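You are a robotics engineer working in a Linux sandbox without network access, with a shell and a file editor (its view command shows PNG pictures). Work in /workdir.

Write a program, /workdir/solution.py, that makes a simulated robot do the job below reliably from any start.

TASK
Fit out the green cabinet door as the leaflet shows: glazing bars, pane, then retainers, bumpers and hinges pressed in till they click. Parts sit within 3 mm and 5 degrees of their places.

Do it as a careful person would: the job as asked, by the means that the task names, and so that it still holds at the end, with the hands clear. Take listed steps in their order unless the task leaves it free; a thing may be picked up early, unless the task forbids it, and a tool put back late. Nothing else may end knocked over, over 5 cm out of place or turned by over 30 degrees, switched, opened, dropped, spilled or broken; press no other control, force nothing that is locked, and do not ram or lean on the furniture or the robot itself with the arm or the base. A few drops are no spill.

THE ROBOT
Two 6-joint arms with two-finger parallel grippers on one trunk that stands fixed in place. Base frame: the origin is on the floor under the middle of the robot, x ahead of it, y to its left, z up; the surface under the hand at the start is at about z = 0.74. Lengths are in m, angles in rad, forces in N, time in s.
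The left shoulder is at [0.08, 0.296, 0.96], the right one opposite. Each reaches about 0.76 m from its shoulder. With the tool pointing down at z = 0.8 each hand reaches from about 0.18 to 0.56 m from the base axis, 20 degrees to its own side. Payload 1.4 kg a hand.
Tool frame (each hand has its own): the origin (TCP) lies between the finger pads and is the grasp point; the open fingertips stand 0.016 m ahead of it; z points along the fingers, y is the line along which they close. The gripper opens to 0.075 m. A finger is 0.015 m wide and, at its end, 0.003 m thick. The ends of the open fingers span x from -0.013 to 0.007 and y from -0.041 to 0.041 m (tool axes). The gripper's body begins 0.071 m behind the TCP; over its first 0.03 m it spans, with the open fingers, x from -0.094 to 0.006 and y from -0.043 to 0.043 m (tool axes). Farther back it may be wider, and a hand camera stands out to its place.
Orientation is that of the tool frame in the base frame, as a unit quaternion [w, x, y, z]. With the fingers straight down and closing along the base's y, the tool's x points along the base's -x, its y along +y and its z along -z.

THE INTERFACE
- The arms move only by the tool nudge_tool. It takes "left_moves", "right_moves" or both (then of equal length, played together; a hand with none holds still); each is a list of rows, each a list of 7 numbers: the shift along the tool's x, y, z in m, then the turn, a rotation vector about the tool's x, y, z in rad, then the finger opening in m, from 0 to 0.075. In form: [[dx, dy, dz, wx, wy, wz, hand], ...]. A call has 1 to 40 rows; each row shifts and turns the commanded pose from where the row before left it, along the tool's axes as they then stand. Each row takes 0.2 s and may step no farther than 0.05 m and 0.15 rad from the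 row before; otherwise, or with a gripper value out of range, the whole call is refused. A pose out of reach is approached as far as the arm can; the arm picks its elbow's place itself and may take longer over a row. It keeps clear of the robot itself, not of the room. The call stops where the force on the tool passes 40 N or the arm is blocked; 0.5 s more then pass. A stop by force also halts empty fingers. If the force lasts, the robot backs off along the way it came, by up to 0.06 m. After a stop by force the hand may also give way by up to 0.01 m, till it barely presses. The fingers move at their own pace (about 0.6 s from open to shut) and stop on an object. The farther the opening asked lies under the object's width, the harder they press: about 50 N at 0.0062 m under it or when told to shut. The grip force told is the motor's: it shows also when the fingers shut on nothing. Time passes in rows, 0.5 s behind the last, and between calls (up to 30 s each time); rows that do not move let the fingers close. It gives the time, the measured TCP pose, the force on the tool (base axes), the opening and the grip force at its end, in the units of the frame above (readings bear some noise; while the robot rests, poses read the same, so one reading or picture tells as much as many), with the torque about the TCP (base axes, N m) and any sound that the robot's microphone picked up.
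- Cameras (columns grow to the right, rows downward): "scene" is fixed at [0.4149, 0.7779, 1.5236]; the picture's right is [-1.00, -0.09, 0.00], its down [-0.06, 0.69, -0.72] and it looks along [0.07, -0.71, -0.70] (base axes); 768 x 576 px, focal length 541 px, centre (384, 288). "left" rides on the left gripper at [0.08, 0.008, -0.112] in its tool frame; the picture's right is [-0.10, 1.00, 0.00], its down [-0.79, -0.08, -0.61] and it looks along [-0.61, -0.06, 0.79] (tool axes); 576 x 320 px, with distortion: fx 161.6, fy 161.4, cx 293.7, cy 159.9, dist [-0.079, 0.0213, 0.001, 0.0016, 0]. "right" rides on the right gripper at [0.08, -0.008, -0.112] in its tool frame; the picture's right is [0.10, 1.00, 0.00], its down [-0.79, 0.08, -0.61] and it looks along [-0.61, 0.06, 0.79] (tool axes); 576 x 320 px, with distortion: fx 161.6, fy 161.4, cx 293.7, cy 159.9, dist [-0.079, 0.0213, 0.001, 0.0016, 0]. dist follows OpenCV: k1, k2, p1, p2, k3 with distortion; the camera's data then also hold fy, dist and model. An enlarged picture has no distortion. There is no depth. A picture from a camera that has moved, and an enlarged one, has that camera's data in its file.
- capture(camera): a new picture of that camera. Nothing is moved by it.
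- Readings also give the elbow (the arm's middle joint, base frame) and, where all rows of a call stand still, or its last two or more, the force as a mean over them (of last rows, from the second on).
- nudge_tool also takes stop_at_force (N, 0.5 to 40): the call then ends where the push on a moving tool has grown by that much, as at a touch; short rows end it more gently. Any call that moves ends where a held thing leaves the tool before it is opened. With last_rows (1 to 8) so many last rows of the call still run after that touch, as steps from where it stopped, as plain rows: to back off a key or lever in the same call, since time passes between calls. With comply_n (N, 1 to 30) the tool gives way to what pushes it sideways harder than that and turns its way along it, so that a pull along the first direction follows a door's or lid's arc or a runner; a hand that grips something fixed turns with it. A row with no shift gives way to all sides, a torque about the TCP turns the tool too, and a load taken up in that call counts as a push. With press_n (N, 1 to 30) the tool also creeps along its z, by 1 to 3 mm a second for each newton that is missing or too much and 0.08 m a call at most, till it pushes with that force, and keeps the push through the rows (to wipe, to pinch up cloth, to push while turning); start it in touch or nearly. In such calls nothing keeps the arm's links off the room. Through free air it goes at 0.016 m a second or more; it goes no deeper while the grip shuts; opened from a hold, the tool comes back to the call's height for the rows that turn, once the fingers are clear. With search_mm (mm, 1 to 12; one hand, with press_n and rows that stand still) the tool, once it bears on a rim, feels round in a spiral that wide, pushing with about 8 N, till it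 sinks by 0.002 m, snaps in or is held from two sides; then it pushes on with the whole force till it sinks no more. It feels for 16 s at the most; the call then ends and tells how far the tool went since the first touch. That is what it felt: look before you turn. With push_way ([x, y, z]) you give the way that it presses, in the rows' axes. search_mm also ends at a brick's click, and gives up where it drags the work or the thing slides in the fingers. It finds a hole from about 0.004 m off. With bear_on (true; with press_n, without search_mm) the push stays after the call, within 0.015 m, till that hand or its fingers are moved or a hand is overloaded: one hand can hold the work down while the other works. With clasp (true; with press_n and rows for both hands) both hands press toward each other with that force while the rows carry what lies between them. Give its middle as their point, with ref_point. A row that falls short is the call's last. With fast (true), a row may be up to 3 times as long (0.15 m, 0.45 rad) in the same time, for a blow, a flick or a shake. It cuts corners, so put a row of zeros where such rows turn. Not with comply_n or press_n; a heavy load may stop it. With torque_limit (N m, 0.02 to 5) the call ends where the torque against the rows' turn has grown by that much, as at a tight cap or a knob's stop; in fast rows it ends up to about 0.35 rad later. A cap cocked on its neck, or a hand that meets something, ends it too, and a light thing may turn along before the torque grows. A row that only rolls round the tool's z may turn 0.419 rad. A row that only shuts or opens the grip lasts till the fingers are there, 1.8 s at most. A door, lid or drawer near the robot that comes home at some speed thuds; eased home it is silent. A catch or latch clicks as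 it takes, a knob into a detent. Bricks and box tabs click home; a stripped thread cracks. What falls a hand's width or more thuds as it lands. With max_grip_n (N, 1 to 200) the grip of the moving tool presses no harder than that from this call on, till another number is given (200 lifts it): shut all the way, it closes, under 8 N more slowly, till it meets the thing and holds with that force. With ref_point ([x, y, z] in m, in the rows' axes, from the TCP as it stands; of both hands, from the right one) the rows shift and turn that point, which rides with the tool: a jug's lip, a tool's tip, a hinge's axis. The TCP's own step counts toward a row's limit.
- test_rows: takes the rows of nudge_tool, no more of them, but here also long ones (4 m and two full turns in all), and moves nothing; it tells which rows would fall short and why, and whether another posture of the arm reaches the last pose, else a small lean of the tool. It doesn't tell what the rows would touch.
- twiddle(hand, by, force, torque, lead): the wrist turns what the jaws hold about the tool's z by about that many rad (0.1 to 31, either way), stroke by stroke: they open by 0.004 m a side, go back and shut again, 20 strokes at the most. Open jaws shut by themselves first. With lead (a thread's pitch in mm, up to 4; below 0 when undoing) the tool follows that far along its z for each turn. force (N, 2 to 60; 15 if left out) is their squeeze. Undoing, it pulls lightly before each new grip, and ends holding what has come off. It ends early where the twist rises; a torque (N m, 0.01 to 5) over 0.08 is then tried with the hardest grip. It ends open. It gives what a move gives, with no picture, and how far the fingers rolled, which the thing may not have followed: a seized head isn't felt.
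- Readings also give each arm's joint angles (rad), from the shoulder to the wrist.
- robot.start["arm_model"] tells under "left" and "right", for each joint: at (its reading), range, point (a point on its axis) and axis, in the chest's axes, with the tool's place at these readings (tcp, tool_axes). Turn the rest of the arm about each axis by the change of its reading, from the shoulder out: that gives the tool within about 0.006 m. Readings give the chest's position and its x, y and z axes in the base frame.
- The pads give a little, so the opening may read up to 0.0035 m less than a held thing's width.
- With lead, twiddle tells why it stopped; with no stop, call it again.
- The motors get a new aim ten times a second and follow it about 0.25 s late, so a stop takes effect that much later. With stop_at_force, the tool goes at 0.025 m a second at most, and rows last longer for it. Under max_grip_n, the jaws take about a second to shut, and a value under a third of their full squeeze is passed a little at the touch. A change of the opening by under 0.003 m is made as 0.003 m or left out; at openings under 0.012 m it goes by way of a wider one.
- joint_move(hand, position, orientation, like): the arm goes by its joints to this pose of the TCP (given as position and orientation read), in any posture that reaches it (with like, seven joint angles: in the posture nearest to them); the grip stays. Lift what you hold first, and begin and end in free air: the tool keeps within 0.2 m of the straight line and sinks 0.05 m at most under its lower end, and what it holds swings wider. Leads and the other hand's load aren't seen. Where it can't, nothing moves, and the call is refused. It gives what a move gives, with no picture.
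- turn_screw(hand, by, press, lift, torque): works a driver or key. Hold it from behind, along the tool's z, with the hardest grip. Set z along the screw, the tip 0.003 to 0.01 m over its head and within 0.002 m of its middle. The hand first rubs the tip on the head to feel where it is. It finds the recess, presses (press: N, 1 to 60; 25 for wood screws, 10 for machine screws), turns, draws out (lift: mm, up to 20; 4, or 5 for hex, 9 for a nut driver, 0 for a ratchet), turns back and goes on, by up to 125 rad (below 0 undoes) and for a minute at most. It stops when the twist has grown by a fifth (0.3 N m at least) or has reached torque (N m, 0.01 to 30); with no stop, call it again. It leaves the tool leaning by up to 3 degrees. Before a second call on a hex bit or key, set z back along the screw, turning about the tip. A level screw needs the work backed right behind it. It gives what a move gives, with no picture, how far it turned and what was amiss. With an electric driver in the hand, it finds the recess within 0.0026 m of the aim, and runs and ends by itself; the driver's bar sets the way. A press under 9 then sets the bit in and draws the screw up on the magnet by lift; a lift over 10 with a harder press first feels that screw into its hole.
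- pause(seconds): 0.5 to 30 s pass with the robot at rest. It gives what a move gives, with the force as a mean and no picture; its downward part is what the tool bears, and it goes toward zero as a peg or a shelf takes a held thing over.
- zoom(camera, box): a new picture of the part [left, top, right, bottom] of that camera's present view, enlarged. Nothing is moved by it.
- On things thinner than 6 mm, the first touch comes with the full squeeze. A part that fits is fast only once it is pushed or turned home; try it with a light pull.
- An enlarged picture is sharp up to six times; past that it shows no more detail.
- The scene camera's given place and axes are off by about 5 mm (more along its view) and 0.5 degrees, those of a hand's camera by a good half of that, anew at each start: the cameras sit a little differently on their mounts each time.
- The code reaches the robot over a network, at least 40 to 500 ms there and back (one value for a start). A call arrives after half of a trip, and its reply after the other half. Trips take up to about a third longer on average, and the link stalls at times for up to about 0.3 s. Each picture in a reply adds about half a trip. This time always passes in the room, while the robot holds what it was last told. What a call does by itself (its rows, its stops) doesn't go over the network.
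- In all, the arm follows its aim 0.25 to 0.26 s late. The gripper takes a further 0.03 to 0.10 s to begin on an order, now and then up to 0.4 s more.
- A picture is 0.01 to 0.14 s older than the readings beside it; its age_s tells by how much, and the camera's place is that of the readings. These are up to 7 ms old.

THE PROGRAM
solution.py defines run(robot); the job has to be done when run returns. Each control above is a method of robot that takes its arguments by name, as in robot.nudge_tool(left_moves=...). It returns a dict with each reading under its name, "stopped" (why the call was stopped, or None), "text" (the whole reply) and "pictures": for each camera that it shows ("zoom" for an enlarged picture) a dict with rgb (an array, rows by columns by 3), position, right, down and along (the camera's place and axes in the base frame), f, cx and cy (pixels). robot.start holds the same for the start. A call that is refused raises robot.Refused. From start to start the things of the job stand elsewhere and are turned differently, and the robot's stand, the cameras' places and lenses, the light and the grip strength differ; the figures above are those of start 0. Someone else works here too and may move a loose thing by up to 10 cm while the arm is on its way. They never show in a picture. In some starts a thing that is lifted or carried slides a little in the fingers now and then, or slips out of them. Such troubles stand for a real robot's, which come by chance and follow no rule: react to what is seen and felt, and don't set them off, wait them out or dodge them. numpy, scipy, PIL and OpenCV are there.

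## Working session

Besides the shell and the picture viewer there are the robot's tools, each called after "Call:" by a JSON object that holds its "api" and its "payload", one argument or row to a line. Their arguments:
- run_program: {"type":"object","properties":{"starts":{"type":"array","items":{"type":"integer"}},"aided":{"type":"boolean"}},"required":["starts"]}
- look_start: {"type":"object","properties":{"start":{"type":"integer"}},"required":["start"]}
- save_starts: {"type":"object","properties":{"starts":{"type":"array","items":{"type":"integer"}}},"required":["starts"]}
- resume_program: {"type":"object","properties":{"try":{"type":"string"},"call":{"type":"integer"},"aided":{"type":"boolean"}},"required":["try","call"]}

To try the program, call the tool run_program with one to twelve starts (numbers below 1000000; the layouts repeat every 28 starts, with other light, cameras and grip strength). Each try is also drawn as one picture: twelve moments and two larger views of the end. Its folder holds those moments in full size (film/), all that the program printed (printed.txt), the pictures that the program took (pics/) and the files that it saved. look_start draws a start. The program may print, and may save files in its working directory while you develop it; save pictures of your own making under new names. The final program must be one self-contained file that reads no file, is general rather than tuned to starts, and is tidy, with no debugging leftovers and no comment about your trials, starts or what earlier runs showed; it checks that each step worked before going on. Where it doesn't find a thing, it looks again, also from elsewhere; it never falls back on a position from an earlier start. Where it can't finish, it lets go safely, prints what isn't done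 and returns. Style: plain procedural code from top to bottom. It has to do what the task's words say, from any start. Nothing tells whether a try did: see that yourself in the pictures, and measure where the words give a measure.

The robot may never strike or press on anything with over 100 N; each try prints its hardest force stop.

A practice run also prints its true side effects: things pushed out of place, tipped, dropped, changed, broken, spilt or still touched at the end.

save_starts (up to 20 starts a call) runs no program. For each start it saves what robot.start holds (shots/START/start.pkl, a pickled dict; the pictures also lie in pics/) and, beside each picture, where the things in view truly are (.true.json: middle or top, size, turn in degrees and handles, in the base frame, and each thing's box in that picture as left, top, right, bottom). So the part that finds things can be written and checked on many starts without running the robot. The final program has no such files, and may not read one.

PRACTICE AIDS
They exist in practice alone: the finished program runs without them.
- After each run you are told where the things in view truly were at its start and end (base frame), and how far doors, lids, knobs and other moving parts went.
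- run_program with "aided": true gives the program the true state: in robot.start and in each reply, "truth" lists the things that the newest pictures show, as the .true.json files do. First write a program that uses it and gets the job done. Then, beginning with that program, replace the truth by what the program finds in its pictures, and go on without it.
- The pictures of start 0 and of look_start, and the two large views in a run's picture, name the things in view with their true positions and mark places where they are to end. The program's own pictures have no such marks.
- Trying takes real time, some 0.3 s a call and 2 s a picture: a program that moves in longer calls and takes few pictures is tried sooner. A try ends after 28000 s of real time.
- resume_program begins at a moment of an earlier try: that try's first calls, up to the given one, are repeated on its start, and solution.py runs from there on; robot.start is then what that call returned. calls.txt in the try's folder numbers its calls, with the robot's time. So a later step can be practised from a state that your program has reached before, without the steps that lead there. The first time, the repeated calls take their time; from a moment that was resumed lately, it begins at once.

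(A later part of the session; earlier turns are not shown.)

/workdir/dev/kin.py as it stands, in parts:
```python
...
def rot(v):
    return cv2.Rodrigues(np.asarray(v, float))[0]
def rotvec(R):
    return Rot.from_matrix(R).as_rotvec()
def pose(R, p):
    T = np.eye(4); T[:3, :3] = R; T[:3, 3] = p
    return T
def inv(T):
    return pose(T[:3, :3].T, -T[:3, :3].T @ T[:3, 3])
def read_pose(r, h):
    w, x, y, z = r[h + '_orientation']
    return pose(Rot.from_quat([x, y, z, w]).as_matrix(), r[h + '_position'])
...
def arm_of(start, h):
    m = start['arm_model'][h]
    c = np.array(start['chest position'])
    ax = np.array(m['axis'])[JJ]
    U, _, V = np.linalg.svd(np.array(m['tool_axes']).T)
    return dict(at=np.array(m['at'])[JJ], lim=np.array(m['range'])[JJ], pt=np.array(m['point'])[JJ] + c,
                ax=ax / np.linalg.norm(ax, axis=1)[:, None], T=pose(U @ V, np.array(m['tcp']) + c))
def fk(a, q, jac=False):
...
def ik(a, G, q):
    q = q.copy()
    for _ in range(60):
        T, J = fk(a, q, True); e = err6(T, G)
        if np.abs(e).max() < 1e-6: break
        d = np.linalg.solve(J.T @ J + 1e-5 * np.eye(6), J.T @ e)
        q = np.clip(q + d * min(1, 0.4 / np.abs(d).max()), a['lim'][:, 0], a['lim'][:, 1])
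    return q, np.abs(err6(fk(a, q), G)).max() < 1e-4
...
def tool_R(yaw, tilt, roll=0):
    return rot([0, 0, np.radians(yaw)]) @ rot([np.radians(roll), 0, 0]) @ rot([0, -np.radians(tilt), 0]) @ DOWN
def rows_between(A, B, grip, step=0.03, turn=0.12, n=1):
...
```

```bash
cd /workdir; cat > /tmp/a.py <<'EOF'
exec(open('dev/kin.py').read())
import json
from scipy.optimize import least_squares
np.set_printoptions(precision=2, suppress=True, linewidth=200)
def cam(n):
    d=json.load(open(f'runs/002_start0/pics/{n:03d}_zoom.json')); return d
c=cam(6)
R0=np.array([c['right'],c['down'],c['along']]).T; p0=np.array(c['position'])
O=np.array([.535,-.05,.74])
P=np.array([(130,-180,22),(-130,-180,22),(-130,180,22),(130,180,22),(108,-110,22),(108,110,22),(0,-137,22),(87,0,22),(-87,0,22),(0,137,22),(-105,-155,22),(-105,155,22)])/1e3+O
U=np.array([(254,52),(651,75),(630,499),(131,463),(269,120),(199,370.5),(443.5,103.5),(270,238),(567,258),(387.5,420),(611,96.5),(582,459.5)])
def pr(x,P,c):
    X=(P-p0-x[:3])@(rot(x[3:])@R0); return X[:,:2]/X[:,2:]*c['f']+[c['cx'],c['cy']]
s=least_squares(lambda x:np.r_[(pr(x,P,c)-U).ravel(),x[:3]/.006,x[3:]/.01],np.zeros(6)); x=s.x; print(x*1e3,s.fun)
def ray(n,u):
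    c=cam(n); return p0+x[:3], rot(x[3:])@R0@np.array([(u[0]-c['cx'])/c['f'],(u[1]-c['cy'])/c['f'],1])
def bp(n,u,z):
    o,d=ray(n,u); return (o+d*(O[2]+z/1e3-o[2])/d[2]-O)*1e3
def hy(n,u,y):
    o,d=ray(n,u); return (o+d*(O[1]+y/1e3-o[1])/d[1]-O)*1e3
a=bp(7,(503,170),22); print('rebate corner',a, 'floor',hy(7,(504,182),a[1]))
a=bp(7,(526,239),0); print('opening corner bottom',a,'top',hy(7,(525,201),a[1]), 'notch',hy(7,(728,210),a[1]),hy(7,(728,239),a[1]))
print('notch near',bp(9,(657,272),18),bp(9,(714,277),18))
print('notch far',bp(7,(463,349),18),bp(7,(487,350),18),bp(7,(479,382),18),bp(7,(416,534),18),bp(7,(442,536),18),bp(7,(434,572),18))
L=[bp(11,u,12) for u in [(37,189),(27,217),(241,211),(280,216),(453,235),(492,240),(704,265),(702,294)]]; print('long',[round(np.linalg.norm(l-L[0]),1) for l in L])
a=bp(11,(274,231),12);print(a,hy(11,(273,253),bp(11,(275,245),12)[1]))
L=[bp(11,u,0) for u in [(170,340),(361,357),(403,361),(596,378)]]; print('short',[round(np.linalg.norm(l-L[0]),1) for l in L],hy(11,(361,348),L[1][1]))
for z in (3,4): 
  print('pane',[bp(15,u,z) for u in [(23,297),(213,131),(715,286),(550,471)]])
  print('patch',[bp(15,u,z) for u in [(288,307),(383,339),(451,270),(322,275),(415,304)]])
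a=bp(15,(322,275),4);print(hy(15,(321,218),a[1]),bp(15,(321,218),34),bp(15,(324,214),34),bp(15,(416,247),34),bp(15,(419,244),34))
for z in (12,13.5): print('plate',[bp(13,u,z) for u in [(404,145),(511,163),(410,487),(296,468)]])
print('screws',[bp(13,u,15) for u in [(451,189),(373,433)]])
print('top',[bp(13,u,79) for u in [(265,72),(342,81),(318,166),(238,155)]])
EOF
python3 /tmp/a.py
cat > dev/e3.py <<'EOF'
np.set_printoptions(precision=2, suppress=True, linewidth=200)
def run(robot):
    s = robot.start
    cmd = {h: read_pose(s, h) for h in ('left', 'right')}
    arm = {h: arm_of(s, h) for h in cmd}
    qc = {h: ik(arm[h], cmd[h], arm[h]['at'])[0] for h in cmd}
    log = []; last = {}
    def path(h, qs, grip=0.075):
        rows = []
        for q in qs:
            G = fk(arm[h], q); rows += rows_between(cmd[h], G, grip, 0.045, 0.14); cmd[h] = G
        qc[h] = qs[-1]
        for i in range(0, len(rows), 40):
            r = robot.nudge_tool(**{h + '_moves': rows[i:i + 40]})
        last['r'] = r
        return r
    def go(h, G, grip=0.075):
        q, ok = ik(arm[h], G, qc[h])
        if not ok: print('no', h, G[:3,3]); return None
        n = int(np.abs(q - qc[h]).max() / 0.1) + 1
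        return path(h, [qc[h] + (q - qc[h]) * k / n for k in range(1, n + 1)] + [q, q, q, q], grip)
    def snap(h, at=None, z=1, tag=''):
        box = None
        if at is not None:
            sg = 1 if h == 'left' else -1
            M = pose(np.array([[-.1*sg,1,0],[-.79,-.08*sg,-.61],[-.61,-.06*sg,.79]]).T, [.08,.008*sg,-.112])
            X = inv(read_pose(last['r'], h) @ M) @ np.r_[at, 1]
            u, v = X[:2] / X[2] * 161 + [293, 160]
            u = np.clip(u, 288/z, 576-288/z); v = np.clip(v, 160/z, 320-160/z)
            box = [float(k) for k in (u - 288 / z, v - 160 / z, u + 288 / z, v + 160 / z)]
        p = (robot.zoom(camera=h, box=box)['pictures']['zoom'] if box else robot.capture(camera=h)['pictures'][h])
        log.append(dict(h=h, tag=tag, r=last['r'], pic=p, qc=qc.get(h), box=box))
    go('left', pose(tool_R(-90, 50), [0.35, 0.08, 0.93]))
    for yaw, g in ((0, .04), (90, .04), (90, 0.0)):
        go('right', pose(tool_R(yaw, 0), [0.35, -0.08, 0.86]), g)
        snap('left', [.35, -.08, .89], 2.2, 'finger')
    for g in (0, .014, .04, .075):
        go('right', pose(tool_R(0, 0), [0.3, -0.4, 0.84]), g)
        snap('right', [0.3, -0.4, 0.85], 2, 'self')
    H = np.array([.592, .398, .76])
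    for yaw, tilt, p in ((0, 40, [.56, .398, .84]), (0, 10, [.52, .40, .86]), (-80, 35, [.54, .43, .85]), (70, 40, [.56, .37, .85])):
        go('left', pose(tool_R(yaw, tilt), [p[0], p[1], .9]))
        go('left', pose(tool_R(yaw, tilt), p)); snap('left', H, 2.5, 'hinge')
        go('left', pose(tool_R(yaw, tilt), [p[0], p[1], .9]))
    go('left', pose(tool_R(15, 45), [.42, .41, .82])); snap('left', [.41, .4, .76], 3, 'block'); snap('left')
    pickle.dump(dict(start=s, log=log), open('log.pkl', 'wb'))
EOF
cat dev/kin.py dev/e3.py > solution.py
```

```text
[ 3.5   7.91  2.54 -1.27  2.42  1.27] [-0.49 -0.42  0.44 -0.28 -1.41  0.04 -0.55  0.06 -0.77  0.14 -0.37 -0.25  0.47  0.33  1.16  0.89  0.24 -0.05  0.67  0.12 -0.12 -0.32  0.77 -0.24  0.58  1.32  0.42 -0.13  0.24  0.13]
rebate corner [  79.86 -130.17   22.  ] floor [  79.83 -130.17   17.19]
opening corner bottom [  72.68 -123.39    0.  ] top [  72.15 -123.39   15.46] notch [   7.39 -123.39   16.75] [   7.61 -123.39    5.02]
notch near [  8.17 123.66  18.  ] [ -7.38 124.04  18.  ]
notch far [ 79.37 -47.38  18.  ] [ 72.06 -47.61  18.  ] [ 72.13 -32.81  18.  ] [79.56 34.69 18.  ] [71.98 34.81 18.  ] [71.76 49.8  18.  ]
long [np.float64(0.0), np.float64(13.9), np.float64(80.0), np.float64(95.2), np.float64(162.0), np.float64(176.9), np.float64(257.4), np.float64(258.3)]
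[ 41.66 228.4   12.  ] [ 41.28 234.99   7.03]
short [np.float64(0.0), np.float64(71.5), np.float64(87.2), np.float64(158.5)] [  2.07 274.29   5.58]
pane [array([ 156.97, -323.05,    3.  ]), array([  93.36, -467.38,    3.  ]), array([-142.75, -360.6 ,    3.  ]), array([ -79.01, -219.31,    3.  ])]
patch [array([  41.27, -326.49,    3.  ]), array([  -2.11, -306.3 ,    3.  ]), array([ -26.72, -362.02,    3.  ]), array([  29.36, -352.63,    3.  ]), array([ -13.35, -334.08,    3.  ])]
pane [array([ 156.62, -321.57,    4.  ]), array([  93.09, -465.71,    4.  ]), array([-142.72, -359.07,    4.  ]), array([ -79.06, -217.96,    4.  ])]
patch [array([  41.06, -325.  ,    4.  ]), array([  -2.26, -304.84,    4.  ]), array([ -26.83, -360.49,    4.  ]), array([  29.18, -351.12,    4.  ]), array([ -13.48, -332.58,    4.  ])]
[  29.15 -351.12   32.92] [  28.94 -349.41   34.  ] [  28.   -352.69   34.  ] [ -13.95 -330.74   34.  ] [ -15.01 -333.18   34.  ]
plate [array([ 57.29, 414.76,  12.  ]), array([ 36.2 , 416.57,  12.  ]), array([ 42.19, 481.52,  12.  ]), array([ 63.45, 479.94,  12.  ])]
plate [array([ 56.95, 415.58,  13.5 ]), array([ 35.91, 417.38,  13.5 ]), array([ 41.89, 482.21,  13.5 ]), array([ 63.1 , 480.63,  13.5 ])]
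screws [array([ 45.88, 424.58,  15.  ]), array([ 50.34, 473.52,  15.  ])]
top [array([ 69.66, 439.5 ,  79.  ]), array([ 55.71, 439.97,  79.  ]), array([ 56.31, 456.57,  79.  ]), array([ 70.65, 455.81,  79.  ])]
```

Call:
{"api": "run_program", "payload": {
  "starts": [0]
}}

```text
start 0: the program ran to its end; ended at 60 s after 31 calls; force stops 0; side effects: none; picture: runs/005_start0/film.png
truly, at the start (base frame, m): long glazing bar middle [0.542, 0.179, 0.746], turned -3.0 degrees; short glazing bar middle [0.529, 0.218, 0.746], turned -91.0 degrees; short glazing bar middle [0.45, 0.289, 0.746], turned -86.0 degrees; clear pane middle [0.542, -0.391, 0.757], turned -24.0 degrees; glass retainer middle [0.396, 0.443, 0.758], turned -108.0 degrees; glass retainer middle [0.445, 0.426, 0.758], turned -108.0 degrees; glass retainer middle [0.495, 0.41, 0.758], turned -108.0 degrees; glass retainer middle [0.381, 0.397, 0.758], turned -108.0 degrees; stem bumper middle [0.43, 0.381, 0.757], turned -108.0 degrees; stem bumper middle [0.48, 0.365, 0.757], turned -108.0 degrees; cup hinge middle [0.655, 0.258, 0.78], turned -116.0 degrees; cup hinge middle [0.592, 0.398, 0.78], turned -95.0 degrees; fittings block middle [0.438, 0.404, 0.748], turned -108.0 degrees; green door frame middle [0.535, -0.05, 0.751], turned -90.0 degrees
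truly, at the end (base frame, m): long glazing bar middle [0.542, 0.179, 0.746], turned -3.0 degrees; short glazing bar middle [0.529, 0.218, 0.746], turned -91.0 degrees; short glazing bar middle [0.45, 0.289, 0.746], turned -86.0 degrees; clear pane middle [0.542, -0.391, 0.757], turned -24.0 degrees; glass retainer middle [0.396, 0.443, 0.758], turned -108.0 degrees; glass retainer middle [0.445, 0.426, 0.758], turned -108.0 degrees; glass retainer middle [0.495, 0.41, 0.758], turned -108.0 degrees; glass retainer middle [0.381, 0.397, 0.758], turned -108.0 degrees; stem bumper middle [0.43, 0.381, 0.757], turned -108.0 degrees; stem bumper middle [0.48, 0.365, 0.757], turned -108.0 degrees; cup hinge middle [0.655, 0.258, 0.78], turned -116.0 degrees; cup hinge middle [0.592, 0.398, 0.78], turned -95.0 degrees; fittings block middle [0.438, 0.404, 0.748], turned -108.0 degrees; green door frame middle [0.535, -0.05, 0.751], turned -90.0 degrees
no left [0.54 0.43 0.9 ]
no left [0.54 0.43 0.85]
no left [0.54 0.43 0.9 ]
```

```bash
cd /workdir; cat > dev/mont.py <<'EOF'
import sys,cv2,numpy as np
def mont(ims,cols=3,out='/tmp/m.png',w=576,h=320):
    ims=[cv2.resize(i,(w,h),interpolation=cv2.INTER_AREA) for i in ims]
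    while len(ims)%cols: ims.append(np.zeros_like(ims[0]))
    cv2.imwrite(out,np.vstack([np.hstack(ims[i:i+cols]) for i in range(0,len(ims),cols)]))
if __name__=='__main__':
    ims=[]
    for f in sys.argv[2:]:
        i=cv2.imread(f); cv2.putText(i,f.split('/')[-1],(4,14),0,.45,(0,255,255),1); ims.append(i)
    mont(ims,int(sys.argv[1]),w=ims[0].shape[1] if ims[0].shape[1]<600 else 576,h=int(ims[0].shape[0]*min(576,ims[0].shape[1])/ims[0].shape[1]))
EOF
python3 dev/mont.py 3 $(ls runs/005_start0/pics/*zoom.png)
```

```text
(no output)
```

View /tmp/m.png

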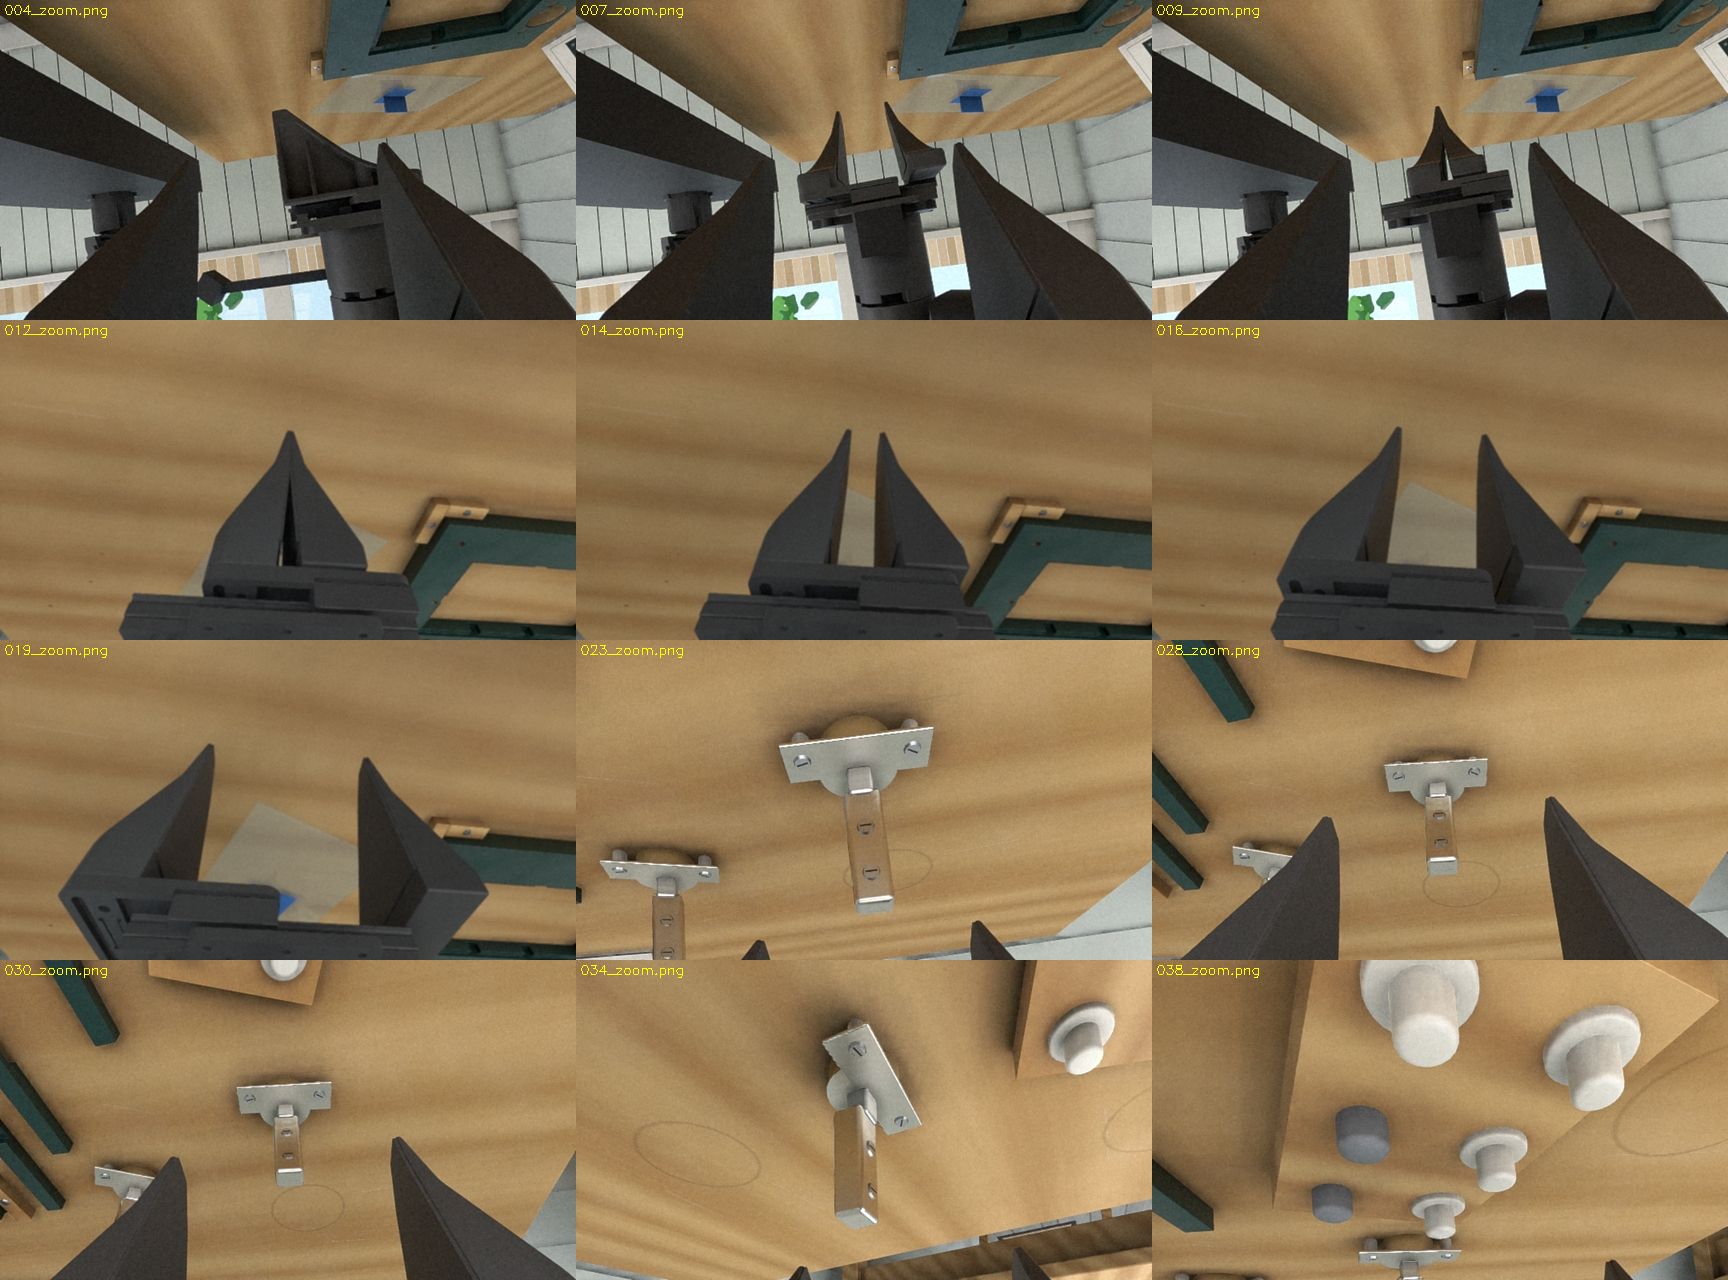

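```bash
cd /workdir
cat > dev/vis.py <<'EOF'
MM = 1e-3
WOOD, GREEN, WHITE, GREY, METAL, BLUE, GLASS, HAND, VAGUE = range(9)
LOOKS = np.array([[0, 0], [1.3, -1.0], [0.85, 0.35], [1.0, -0.35], [0.9, 0.25], [2.7, -0.5], [0.45, 0.05], [0.9, -1.1], [0, 0]])
WOOD_RGB = np.array([175., 130., 78.])

def box(x, y, z, stuff):
    lo, hi = np.sort(np.array([x, y, z], float) * MM).T
    corners = np.array([[a, b, c] for a in (lo[0], hi[0]) for b in (lo[1], hi[1]) for c in (lo[2], hi[2])])
    lines = [(corners[i], corners[i | k]) for i in range(8) for k in (1, 2, 4) if not i & k]
    return dict(planes=np.c_[np.r_[np.eye(3), -np.eye(3)], np.r_[-hi, lo]], lines=lines, corners=corners, stuff=stuff)

def cylinder(x, y, radius, z, stuff):
    solid = box((x - radius, x + radius), (y - radius, y + radius), z, stuff)
    return dict(solid, planes=solid['planes'][[2, 5]], lines=[], round=np.array([x, y, radius, *z]) * MM)

def entry(solid, o, D):
    P = solid['planes']
    rate = D @ P[:, :3].T
    rate[rate == 0] = 1e-12
    t = -(P[:, :3] @ o + P[:, 3]) / rate
    near, far = np.where(rate < 0, t, 0).max(1), np.where(rate > 0, t, np.inf).min(1)
    if 'round' in solid:
        c = o[:2] - solid['round'][:2]
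        a, b = (D[:, :2] ** 2).sum(1) + 1e-12, D[:, :2] @ c
        disc = b * b - a * (c @ c - solid['round'][2] ** 2)
        root = np.sqrt(np.maximum(disc, 0))
        near, far = np.maximum(near, (-b - root) / a), np.minimum(far, (-b + root) / a)
    return np.where((near < far) & (near > 0), near, np.inf)

def cast(bodies, D):
    depth, stuff = np.full(len(D), np.inf), np.full(len(D), WOOD)
    glass = depth.copy()
    for model, T in bodies:
        o, local = -T[:3, :3].T @ T[:3, 3], D @ T[:3, :3]
        for solid in model:
            t = entry(solid, o, local)
            if solid['stuff'] == GLASS:
                glass = np.minimum(glass, t)
            else:
                stuff[t < depth] = solid['stuff']
                depth = np.minimum(depth, t)
    stuff[(glass < depth) & (stuff == WOOD)] = GLASS
    return depth, stuff

def apply(T, P):
    return np.asarray(P) @ T[:3, :3].T + T[:3, 3]

def project(pic, X):
    return X[..., :2] / np.maximum(X[..., 2:], 1e-3) * pic['f'] + pic['c']

def rays(pic, U):
    U = np.atleast_2d(U)
    return np.c_[(U - pic['c']) / pic['f'], np.ones(len(U))]

def features(rgb):
    L = np.log(rgb + 6)
    return np.stack([1 - (L[..., 0] - L[..., 2]) / 0.77, L[..., 1] - np.log(136)], -1)

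def outline(model, eye):
    points, tangents = [], []
    for solid in model:
        lines = list(solid['lines'])
        if 'round' in solid:
            x, y, r, z0, z1 = solid['round']
            a = np.linspace(0, 2 * np.pi, int(2 * np.pi * r / (0.5 * MM)), endpoint=False)
            for z in (z0, z1):
                points.append(np.c_[x + r * np.cos(a), y + r * np.sin(a), np.full(len(a), z)])
                tangents.append(np.c_[-np.sin(a), np.cos(a), 0 * a])
            toward, spread = np.arctan2(eye[1] - y, eye[0] - x), np.arccos(min(1, r / np.hypot(eye[0] - x, eye[1] - y)))
            for b in (toward - spread, toward + spread):
                lines.append([np.array([x + r * np.cos(b), y + r * np.sin(b), z]) for z in (z0, z1)])
        for p, q in lines:
            n = int(np.linalg.norm(q - p) / (0.7 * MM)) + 1
            points.append(p + np.outer((np.arange(n) + 0.5) / n, q - p))
            tangents.append(np.tile((q - p) / np.linalg.norm(q - p), (n, 1)))
    return np.vstack(points), np.vstack(tangents)

def visible_edges(pic, model, T, others):
    P, tangent = outline(model, inv(T)[:3, 3])
    X = apply(T, P)
    U = project(pic, X)
    size = np.array(pic['rgb'].shape[1::-1])
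    keep = np.flatnonzero((X[:, 2] > 0.02) & (U > 6).all(1) & (U < size - 7).all(1))
    P, X, U = P[keep], X[keep], U[keep]
    along = project(pic, X + 1e-5 * tangent[keep] @ T[:3, :3].T) - U
    along /= np.linalg.norm(along, axis=1)[:, None] + 1e-12
    cell = np.c_[U // 4, X[:, 2] // 0.004, np.arctan2(along[:, 1], along[:, 0]) % np.pi // 0.5]
    keep = np.unique(cell @ [1, 1e3, 1e6, 1e9], return_index=True)[1]
    keep = keep[cast([(model, T)] + others, rays(pic, U[keep]))[0] > X[keep, 2] - 0.7 * MM]
    P, U, N = P[keep], U[keep], along[keep, ::-1] * [1, -1]
    stuff = cast([(model, T)] + others, rays(pic, np.vstack([U + k * N for k in (-2.5, -0.2, 0.2, 2.5)])))[1].reshape(4, -1)
    keep = (stuff[0] == stuff[1]) & (stuff[2] == stuff[3]) & (stuff[1] != stuff[2]) & (stuff < HAND).all(0)
    return P[keep], U[keep], N[keep], stuff[1, keep], stuff[2, keep]

def find_edges(pic, U, N, inner, outer, reach):
    s = np.arange(-reach - 3, reach + 3.01, 0.5)
    profile = 0
    for k in (-1.2, 0, 1.2):
        at = ((U + k * N[:, ::-1] * [1, -1])[:, None] + s[:, None] * N[:, None]).astype(np.float32)
        profile = profile + cv2.remap(pic['rgb'], at[..., 0], at[..., 1], cv2.INTER_CUBIC, borderMode=cv2.BORDER_REPLICATE) / 3
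    profile = np.maximum(profile, 0)
    F = features(profile)
    want = (LOOKS[outer] - LOOKS[inner])[:, None] * [1, 0.6]
    step = ((F[:, 8:] - F[:, :-8]) * [1, 0.6] * want).sum(2) / (want ** 2).sum(2)
    change = profile[:, 8:] - profile[:, :-8]
    slope = ((profile[:, 6:-2] + profile[:, 5:-3] - profile[:, 3:-5] - profile[:, 2:-6]) * change).sum(2) / (np.linalg.norm(change, axis=2) + 1)
    peak = (slope[:, 1:-1] >= slope[:, :-2]) & (slope[:, 1:-1] > slope[:, 2:]) & (slope[:, 1:-1] > 12) & (step[:, 1:-1] > 0.35)
    score = peak * np.minimum(step[:, 1:-1], 1) * np.sqrt(np.abs(slope[:, 1:-1])) / (1 + 0.5 * (s[5:-5] / reach) ** 2)
    i, j = np.arange(len(U)), score.argmax(1) + 1
    a, b, c = slope[i, j - 1], slope[i, j], slope[i, j + 1]
    offset = s[j + 4] + 0.25 * (c - a) / np.maximum(2 * b - a - c, 1e-6)
    return offset, score.max(1) > 0

def moved(T, x):
    return T @ pose(rot(x[3:]), x[:3])

def between(A, B):
    D = inv(A) @ B
    return np.r_[D[:3, 3], rotvec(D[:3, :3])]

def fit(pics, model, T0, spread, others=(), attached=(), reaches=(12, 6, 3, 2), start=None):
    T = T0 if start is None else start
    prior = np.diag(1 / np.square(spread)) if np.ndim(spread) == 1 else np.linalg.inv(spread)
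    H = prior
    for reach in reaches:
        found, total = [], 0
        for pic in pics:
            P, U, N, inner, outer = visible_edges(pic, model, T, list(others) + [(m, T @ A) for m, A in attached])
            if len(P):
                offset, ok = find_edges(pic, U, N, inner, outer, reach)
                pic['dbg'] = (U, U + offset[:, None] * N, ok)
                found.append(np.c_[P, rays(pic, U + offset[:, None] * N)[:, :2], N * pic['f']][ok])
                total += len(P)
        if sum(map(len, found)) < 6:
            return dict(T=T, share=0, count=0, H=prior, rms=9)
        P, seen, N = np.split(np.vstack(found), [3, 5], axis=1)
        for scale in np.geomspace(reach, max(reach / 6, 0.5), 8):
            X = apply(T, P)
            miss = ((seen - X[:, :2] / X[:, 2:]) * N).sum(1)
            G = np.c_[N, -(N * X[:, :2]).sum(1) / X[:, 2]] / X[:, 2:] @ T[:3, :3]
            J = np.c_[G, np.cross(P, G)]
            w = 1 / (1 + (miss / scale) ** 2) ** 2 / max(scale, 1) ** 2
            H = J.T @ (J * w[:, None]) + prior
            T = moved(T, np.linalg.solve(H, J.T @ (w * miss) + prior @ between(T, T0)))
    good = np.abs(miss) < 1.2
    return dict(T=T, share=good.sum() / total, count=good.sum(), H=H, rms=np.sqrt(np.mean(miss[good] ** 2)))

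RET_HOLES = [(0, 137), (-87, 0), (87, 0), (0, -137)]
BUMP_HOLES = [(-105, 155), (-105, -155)]
CUPS = [(108, 110), (108, -110)]
def door_model(ox=72, oy=122, ledge=17.5, floor=5.5, nw=7.6, ny=41, hr=3.6, dr=4.5, cr=18, rx=80, ry=130, dx=9.5, dy=24, ret=7, X=130, Y=180, cx=108):
    door = []
    for s in (1, -1):
        door += [box((s * rx, s * X), (-Y, Y), (0, 22), GREEN), box((-X, X), (s * ry, s * Y), (0, 22), GREEN),
                 box((s * ox, s * rx), (-ry, ry), (0, floor), GREEN), box((-rx, rx), (s * oy, s * ry), (0, floor), GREEN)]
        door += [box((s * ox, s * rx), y, (0, ledge), GREEN) for y in ((-ry, -ny - nw), (-ny + nw, ny - nw), (ny + nw, ry))]
        door += [box(x, (s * oy, s * ry), (0, ledge), GREEN) for x in ((-rx, -nw), (nw, rx))]
    door += [cylinder(x, y, hr, (22, 22.01), WOOD) for x, y in [(0, 130 + ret), (0, -130 - ret), (80 + ret, 0), (-80 - ret, 0)] + BUMP_HOLES]
    for _, y in CUPS:
        door += [cylinder(cx, y, cr, (22, 22.01), WOOD)] + [cylinder(cx - dx, y + d, dr, (22, 22.01), WOOD) for d in (dy, -dy)]
    return door

from scipy.spatial import ConvexHull
def hull(points, stuff):
    points = np.array(points, float) * MM
    return dict(planes=np.unique(ConvexHull(points).equations.round(7), axis=0), lines=[], corners=points, stuff=stuff)

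def hand_model(opening):
    w = opening / MM / 2
    model = [box((-100, 12), (-52, 52), (-200, -62), HAND)]
    for s in (1, -1):
        cuts = [[(x, s * (w + y), z) for x in xs for y in ys] for z, xs, ys in
                ((17.5, (-4, 8), (-1, 3.5)), (-12, (-22, 8.5), (-1, 10)), (-66, (-92, 9), (-1, 36)))]
        model += [hull(cuts[0] + cuts[1], HAND), hull(cuts[1] + cuts[2], HAND)]
    return model

def wood_colour(rgb):
    px = rgb[::4, ::4].reshape(-1, 3).astype(float) + 1
    warm = px[(px[:, 0] > 1.5 * px[:, 2]) & (px[:, 0] > px[:, 1]) & (px[:, 0] > 50)]
    return np.median(warm, axis=0) if len(warm) > 200 else None

def to_pic(p):
    rgb = p['rgb']
    if 'dist' in p:
        K = np.array([[p['f'], 0, p['cx'] - .5], [0, p['fy'], p['cy'] - .5], [0, 0, 1]]); K2 = K.copy(); K2[1, 1] = p['f']
        rgb = cv2.undistort(rgb, K, np.array(p['dist'], float), None, K2)
    U, _, V = np.linalg.svd(np.array([p['right'], p['down'], p['along']]).T)
    w = wood_colour(rgb)
    return dict(rgb=(rgb * (WOOD_RGB / w if w is not None else 1)).astype(np.float32), f=p['f'], c=np.array([p['cx'], p['cy']]) - .5, T=pose(U @ V, p['position']))

def draw(pic, k=2):
    im = cv2.resize(np.clip(pic['rgb'], 0, 255).astype(np.uint8)[..., ::-1], None, fx=k, fy=k, interpolation=cv2.INTER_CUBIC)
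    for d in pic.get('dbgs', []) + ([pic['dbg']] if 'dbg' in pic else []):
        for u, v, ok in zip(*d):
            cv2.circle(im, tuple(np.round((u + .5) * k - .5).astype(int)), 1, (0, 255, 0) if ok and np.linalg.norm(u - v) < 1.2 else (0, 0, 255), -1)
    return im
EOF
cat > /tmp/a.py <<'EOF'
exec(open('dev/kin.py').read()); exec(open('dev/vis.py').read())
import sys; sys.path.append('dev'); from mont import mont
np.set_printoptions(precision=1, suppress=True, linewidth=200)
W=pose(np.eye(3),[.535,-.05,.74]); door=door_model()
out={}
for st in (0,17,18):
    d=pickle.load(open(f'runs/004_start{st}/log.pkl','rb')); ims=[]
    for e in d['log'][:-1]:
        pic=to_pic(e['pic']); h=e['h']; Tt=read_pose(e['r'],h); C=pic['T']
        t=time.time()
        r=fit([pic],door,inv(C)@W,[.03]*3+[.1]*3,[(hand_model(.075),inv(C)@Tt)],reaches=(30,20,12,6,3,2))
        Ct=W@inv(r['T'])
        if st==0 or r['share']<.7: print(st,h,between(C,Ct)*1e3,round(r['share'],2),r['count'],round(r['rms'],2),round(time.time()-t,2))
        ims.append(draw(pic)); out.setdefault((st,h),[]).append(dict(C=C,Ct=Ct,r=e['r'],share=r['share'],qc=e['qc'],T=r['T'],H=r['H']))
    if st==0: mont([ims[1],ims[25]],1,w=1152,h=640)
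pickle.dump(out,open('dev/cal.pkl','wb'))
EOF
python3 /tmp/a.py
```

```text
0 left [ 1.1  5.4 15.1 15.7  2.6 69. ] 0.75 464 0.4 0.42
0 left [  2.3  -1.5   8.1 -41.9 -22.1  34. ] 0.76 392 0.32 0.35
0 left [ -3.1  -1.1   9.5 -39.1 -14.4  48.2] 0.89 526 0.38 0.37
0 left [ -1.   -4.1   6.9 -45.1 -23.2  32.3] 0.68 352 0.3 0.32
0 left [-0.4  6.5 16.9  5.6 -4.9 71.9] 0.88 451 0.36 0.34
0 left [ -2.7  -1.9  13.  -36.3 -11.3  51.6] 0.69 433 0.34 0.39
0 left [ -5.1  -2.5  12.4 -35.5  -6.9  57.8] 0.71 333 0.27 0.33
0 left [ -3.4  -0.5  13.1 -22.4  -5.4  68.1] 0.84 352 0.32 0.27
0 left [ -5.5  -2.2   5.  -24.3 -10.2  66.2] 0.65 370 0.24 0.39
0 left [ -4.2  -1.7  12.7 -33.4 -12.   57.7] 0.85 525 0.3 0.41
0 left [-0.7  1.8 14.3 -7.1 -3.4 70.1] 0.88 425 0.34 0.32
0 left [ -2.3  -7.    9.8 -47.5 -23.9  33.1] 0.69 342 0.29 0.37
0 left [-2.3  3.8 15.6 -6.1 -1.8 70.5] 0.82 495 0.34 0.39
0 left [ -0.6  -1.3   8.3 -39.7 -19.4  33.9] 0.72 333 0.3 0.31
0 left [-0.1  4.5 16.4  6.  -6.8 76.6] 0.85 510 0.31 0.37
0 left [ -2.2   0.6  13.9 -22.  -11.8  63.4] 0.84 352 0.37 0.27
0 left [-1.2 11.4 13.4  9.3 -2.8 58.6] 0.69 430 0.41 0.4
0 left [ -2.6   2.   13.8 -18.8   1.8  58.4] 0.65 257 0.37 0.3
0 left [  2.1  -3.7  10.1 -45.  -22.5  26. ] 0.82 475 0.36 0.4
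0 left [ -1.6  -6.6  12.3 -47.4 -21.   42.9] 0.67 309 0.3 0.36
0 right [-7.7  5.5 -7.7 20.9 36.5 -6.1] 0.76 435 0.39 0.36
0 right [-3.1  1.9 -7.  -6.8 31.2  1.8] 0.74 474 0.48 0.4
0 right [ -7.6   1.6  -7.4  25.2  26.1 -18.2] 0.64 420 0.46 0.4
0 right [ -4.9  -5.  -12.2   8.9  22.2 -37.6] 0.55 343 0.42 0.41
0 right [  6.1  -1.1 -17.5  14.2  -2.6 -55.9] 0.55 313 0.4 0.4
0 right [ -5.   -7.3 -12.6   1.9  11.9 -32.7] 0.61 366 0.46 0.39
0 right [ -7.1   1.8  -5.2  28.5  12.6 -34.5] 0.6 368 0.4 0.43
0 right [ -6.2   1.1  -5.7  27.4  24.2 -36.6] 0.66 408 0.43 0.38
0 right [  2.6   0.4  -8.9  -3.8  21.3 -19.4] 0.52 290 0.33 0.33
0 right [-5.7  2.4 -6.7 26.8 26.9 -8.2] 0.71 448 0.41 0.39
0 right [ -7.7   1.8  -5.8  28.9  20.2 -27.8] 0.65 452 0.45 0.41
0 right [-4.3  4.1 -7.2 15.8 24.9  6.1] 0.76 440 0.4 0.34
0 right [-1.5 -3.2 -8.8  3.5 24.3 -6.4] 0.61 308 0.36 0.3
0 right [ -7.1   2.8  -4.3  27.5  10.1 -29.6] 0.65 422 0.4 0.41
0 right [  4.8  -3.3 -13.1  14.6  12.  -36.6] 0.65 384 0.37 0.38
0 right [ -5.8   3.8  -6.8  23.8  30.7 -10.9] 0.81 487 0.36 0.44
0 right [ -5.7   1.9 -10.   16.2  29.5   3.6] 0.82 539 0.46 0.36
0 right [ -6.4   0.5  -5.3  23.1  13.2 -46.6] 0.64 353 0.38 0.37
0 right [  6.3  -0.9 -12.2  -0.6  17.5 -34.5] 0.47 236 0.23 0.33
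0 right [ -4.    4.4  -5.9  31.7  24.7 -20.8] 0.61 395 0.42 0.41
17 left [ 1.5 -0.9 -6.9 11.6 19.8  9.8] 0.62 363 0.41 0.68
17 left [  2.2  -2.7  -4.9 -19.9   4.5  -6. ] 0.66 351 0.42 0.34
17 left [  0.1  -1.4  -2.6 -15.4  15.1   6.1] 0.65 405 0.41 0.38
17 left [ -3.8  -1.2  -3.8 -15.4  20.2  13.2] 0.68 293 0.33 0.32
17 left [ 1.  -1.4 -2.5 -4.5 15.  11.5] 0.7 412 0.47 0.4
17 left [  0.4  -4.5  -3.9 -24.5   9.7  -3.9] 0.68 312 0.32 0.36
17 left [  1.6  -1.1  -4.2 -18.1   9.5  -1.8] 0.68 340 0.41 0.34
17 left [ 11.7  19.6 -24.3   8.5 -25.5 -33.7] 0.65 383 0.46 0.39
17 left [-0.4  4.2 -3.8  2.7 23.   7.6] 0.62 204 0.33 0.31
17 left [ -0.8  -2.4  -3.9 -22.6  13.7   2.7] 0.7 334 0.36 0.28
17 right [ -1.3   4.    0.3  20.7  -5.4 -51.6] 0.68 452 0.36 0.39
17 right [  1.7   0.7   0.3   1.6  -9.6 -57.7] 0.65 409 0.28 0.4
17 right [  0.4  -1.5  -1.3 -13.4  -0.8 -52.7] 0.68 421 0.32 0.38
17 right [ -0.3 -11.   -7.6 -30.7  -8.5 -58.3] 0.64 383 0.45 0.4
17 right [  1.3   4.1  -0.3  16.7  -7.3 -56.1] 0.66 390 0.37 0.39
17 right [ 11.1   6.6   0.6  34.  -32.3 -86.9] 0.49 296 0.46 0.39
18 left [ 17.   -4.9  -2.6  48.  -99.1  43.7] 0.59 367 0.29 0.39
18 left [ -8.3  12.1 -20.6  48.8 -53.7 145.9] 0.39 224 0.18 0.34
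18 left [ 16.7  -1.4   8.1  67.3 -47.2 121.5] 0.69 430 0.34 0.37
18 left [ 13.3   4.7   6.9  73.7 -42.7 117.7] 0.6 195 0.23 0.28
18 left [ 13.7  -2.6  11.3  31.6 -28.9 149.2] 0.64 292 0.27 0.31
18 left [ 17.2  -2.5   0.4  64.8 -83.1  68. ] 0.67 399 0.35 0.35
18 left [ 14.8  -4.8  -3.6  57.4 -86.2  51.1] 0.69 432 0.38 0.34
18 left [ 10.1  12.3  -0.2  92.2 -68.2  42.3] 0.66 386 0.5 0.36
18 left [ 23.1  28.2 -14.4 117.7 -99.1  56.5] 0.65 193 0.31 0.25
18 left [ 28.3  -0.1  -3.3  41.5 -70.6  68.6] 0.47 260 0.32 0.36
18 left [  4.   -6.9  -1.8  24.7 -10.7 135. ] 0.64 245 0.41 0.27
18 right [ -3.7   3.    0.5  32.2  -4.5 -55.7] 0.63 421 0.41 0.39
18 right [  0.2  -6.8  -4.5  -8.6 -11.3 -69.7] 0.56 347 0.38 0.4
18 right [ 12.7  -9.1 -12.7 -22.9 -34.4 -82.5] 0.6 359 0.44 0.39
18 right [  1.2  -8.3  -4.7 -13.  -18.6 -68.6] 0.63 373 0.45 0.39
18 right [ -2.3  -0.3   2.9   6.4 -14.9 -67.6] 0.56 335 0.36 0.43
18 right [ -0.4  -0.2   1.2  12.1  -3.9 -68.3] 0.66 404 0.41 0.38
18 right [  2.7   3.3   2.3  46.   17.4 -36.5] 0.57 325 0.33 0.33
18 right [ -3.    1.1   1.9  19.9  -8.8 -64. ] 0.66 444 0.43 0.38
18 right [ -4.7   3.3  -1.3  49.7  19.8 -24.2] 0.58 279 0.29 0.27
18 right [ -1.5   0.4   3.    7.6 -16.9 -66.3] 0.67 433 0.37 0.37
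18 right [  9.6  -2.2  -5.6  16.4 -19.8 -73.5] 0.64 383 0.44 0.34
18 right [ -3.6  -2.2   2.8  -7.7  -8.1 -69.6] 0.54 321 0.34 0.35
18 right [  1.3   2.4   0.9  44.   13.1 -36.7] 0.52 249 0.32 0.29
18 right [ 10.9   9.5   4.1  64.4 -33.6 -97. ] 0.5 310 0.44 0.35
```

View /tmp/m.png

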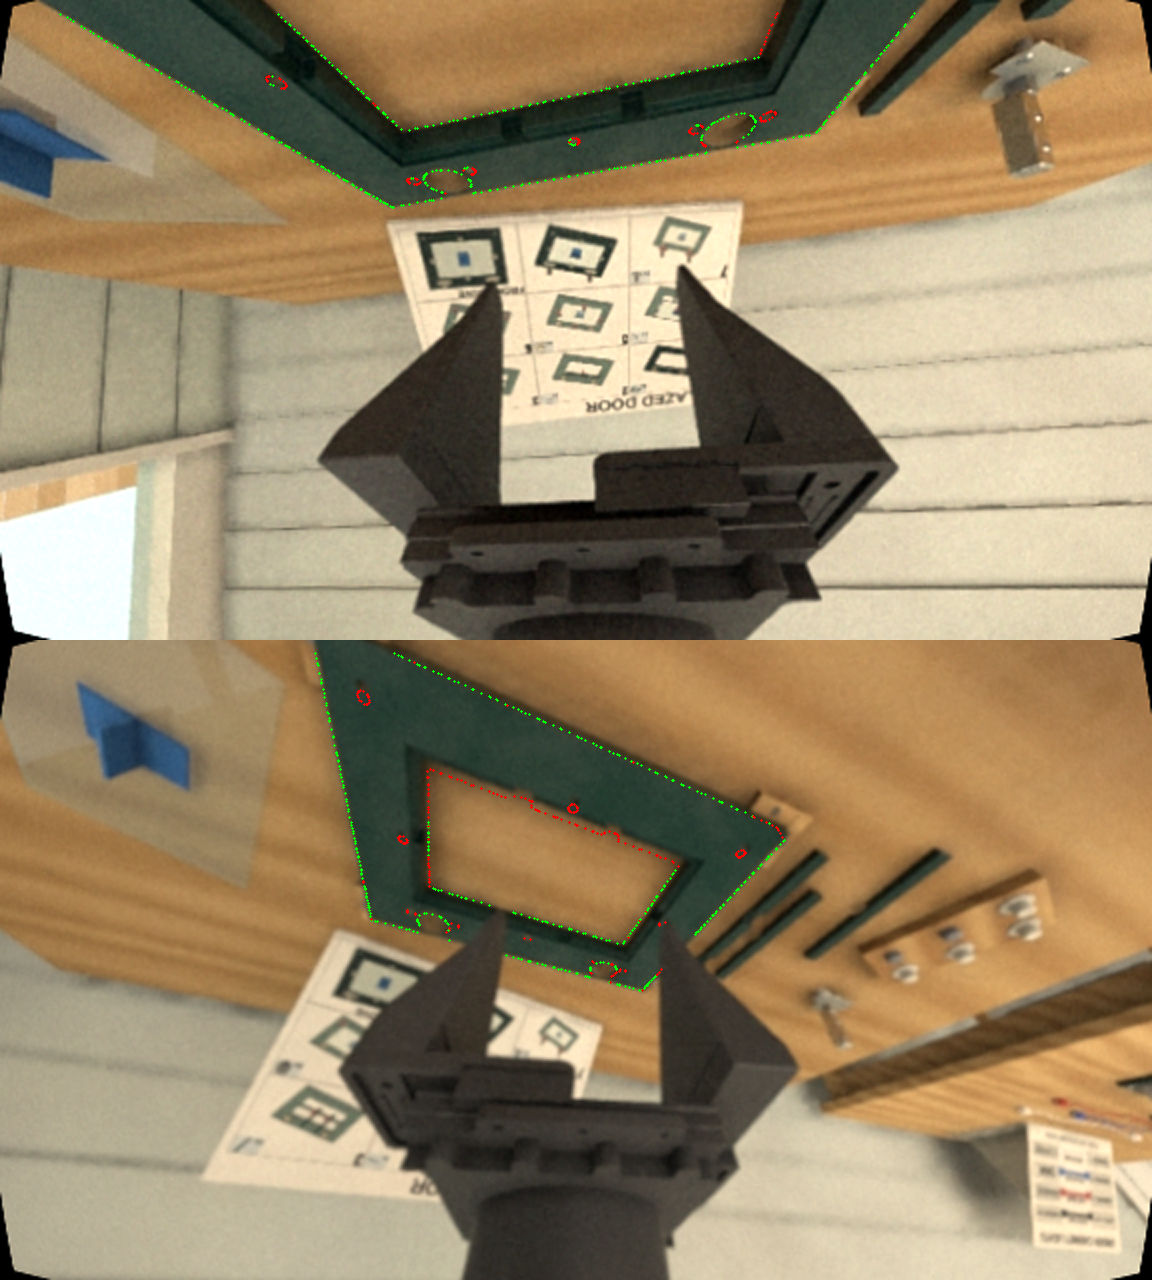

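```bash
cd /workdir; cat > /tmp/b.py <<'EOF'
exec(open('dev/kin.py').read()); exec(open('dev/vis.py').read())
from scipy.optimize import least_squares
from scipy.sparse import lil_matrix
np.set_printoptions(precision=2, suppress=True, linewidth=200)
out=pickle.load(open('dev/cal.pkl','rb')); door=door_model()
for st in (0,17,18):
  d=pickle.load(open(f'runs/004_start{st}/log.pkl','rb'))
  for h in ('left','right'):
    D=[]
    for e,o in zip([e for e in d['log'] if e['h']==h],out[st,h]):
        pic=to_pic(e['pic'])
        P,U,N,a,b=visible_edges(pic,door,o['T'],[(hand_model(.085),inv(pic['T'])@read_pose(e['r'],h))])
        off,ok=find_edges(pic,U,N,a,b,6)
        A=np.abs(P)*1e3
        ok&=(np.abs(A[:,0]-72)<.01)|(np.abs(A[:,0]-130)<.01)|(np.abs(A[:,1]-122)<.01)|(np.abs(A[:,1]-180)<.01)
        D.append((o['T'],P[ok],rays(pic,U+off[:,None]*N)[ok,:2],N[ok],np.where(b[ok]==WOOD,1,-1)))
    def res1(g,x,k):
        T,P,S,N,sg=D[k]; A=np.abs(P)*1e3; Q=P.copy()
        Q[:,0]+=np.sign(P[:,0])*(np.abs(A[:,0]-72)<.01)*g[0]/1e3
        Q[:,1]+=np.sign(P[:,1])*(np.abs(A[:,1]-122)<.01)*g[1]/1e3
        Q[:,2]+=(np.abs(A[:,2]-17.5)<.01)*g[2]/1e3
        X=apply(moved(T,x/1e3),Q); u=X[:,:2]/X[:,2:]
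        u=u*(1+g[4]/100+g[7]/100*(u**2).sum(1)[:,None])*[1,1+g[8]/100]+g[5:7]/161
        return ((S-u)*N).sum(1)*161-g[3]*sg
    g=np.zeros(9); xs=np.zeros((len(D),6))
    for it,sc in enumerate(np.geomspace(4,.4,14)):
        Hg=np.eye(9)*.01; bg=np.zeros(9); keep=[]; R=[]
        for k in range(len(D)):
            r=res1(g,xs[k],k); w=1/(1+(r/sc)**2)**2; R.append(r)
            Jg=np.array([(res1(g+1e-3*e,xs[k],k)-r)*1e3 for e in np.eye(9)]).T; Jx=np.array([(res1(g,xs[k]+1e-3*e,k)-r)*1e3 for e in np.eye(6)]).T
            Hx=np.linalg.inv(Jx.T@(Jx*w[:,None])+1e-6*np.eye(6)); B=Jx.T@(Jg*w[:,None]); bx=Jx.T@(w*r)
            Hg+=Jg.T@(Jg*w[:,None])-B.T@Hx@B; bg+=Jg.T@(w*r)-B.T@Hx@bx; keep.append((Hx,B,bx))
        dg=-np.linalg.solve(Hg,bg); g+=dg
        for k,(Hx,B,bx) in enumerate(keep): xs[k]-=Hx@(bx+B@dg)
    print(st,h,'ox oy ledge bias f% cx cy k1% asp%',g,'med',np.median(np.abs(np.concatenate(R))).round(3), e['pic']['f'],e['pic']['cx'],e['pic']['cy'])
    for k,o in enumerate(out[st,h]): o['T2']=moved(o['T'],xs[k]/1e3); o['q2']=np.mean(np.abs(R[k])<.7)
pickle.dump(out,open('dev/cal2.pkl','wb'))
EOF
python3 /tmp/b.py
```

```text
0 left ox oy ledge bias f% cx cy k1% asp% [ 0.13  0.16 -0.26 -0.18 -0.09  0.3   0.84 -0.11 -1.65] med 0.091 161.6 293.7 159.9
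0 right ox oy ledge bias f% cx cy k1% asp% [ 0.04  0.85 -7.82 -0.3  -0.48  2.67 -7.01  0.03  1.33] med 0.159 161.6 293.7 159.9
17 left ox oy ledge bias f% cx cy k1% asp% [ 0.19  0.22 -0.   -0.22  0.   -0.13  1.1   0.07 -2.65] med 0.1 161.6 293.7 159.9
17 right ox oy ledge bias f% cx cy k1% asp% [ 0.13  0.28 -0.41 -0.17  0.48  0.05  1.45  0.1  -0.84] med 0.093 161.6 293.7 159.9
18 left ox oy ledge bias f% cx cy k1% asp% [ 0.18  0.26 -1.79 -0.02  0.26 -0.33  3.69 -0.17 -4.23] med 0.113 161.6 293.7 159.9
18 right ox oy ledge bias f% cx cy k1% asp% [-0.31  1.04 -8.69 -0.42  0.26  2.78 -9.32  0.06  3.67] med 0.128 161.6 293.7 159.9
```

```bash
cd /workdir; cat > /tmp/c.py <<'EOF'
exec(open('dev/kin.py').read()); exec(open('dev/vis.py').read())
import sys; sys.path.append('dev'); from mont import mont
np.set_printoptions(precision=2, suppress=True, linewidth=200)
out=pickle.load(open('dev/cal.pkl','rb')); door=door_model()
ims=[]
for st,h in ((0,'right'),(17,'left')):
  d=pickle.load(open(f'runs/004_start{st}/log.pkl','rb'))
  L=[]
  for k,(e,o) in enumerate(zip([e for e in d['log'] if e['h']==h],out[st,h])):
        pic=to_pic(e['pic'])
        r=fit([pic],door,o['T'],[.3]*3+[1]*3,[(hand_model(.085),inv(pic['T'])@read_pose(e['r'],h))],reaches=(20,12,12))
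        L.append(r['share'])
        if k in (4,5,18): ims.append(draw(pic,2)[:420])
  print(np.array(L))
mont(ims,2,w=960,h=350)
EOF
python3 /tmp/c.py
```

```text
[0.76 0.72 0.51 0.49 0.53 0.6  0.58 0.63 0.54 0.67 0.49 0.74 0.59 0.54 0.54 0.75 0.83 0.62 0.38 0.46]
[0.6  0.71 0.76 0.7  0.8  0.64 0.69 0.82 0.68 0.81 0.86 0.67 0.63 0.65 0.73 0.79 0.59 0.63 0.79 0.7 ]
```

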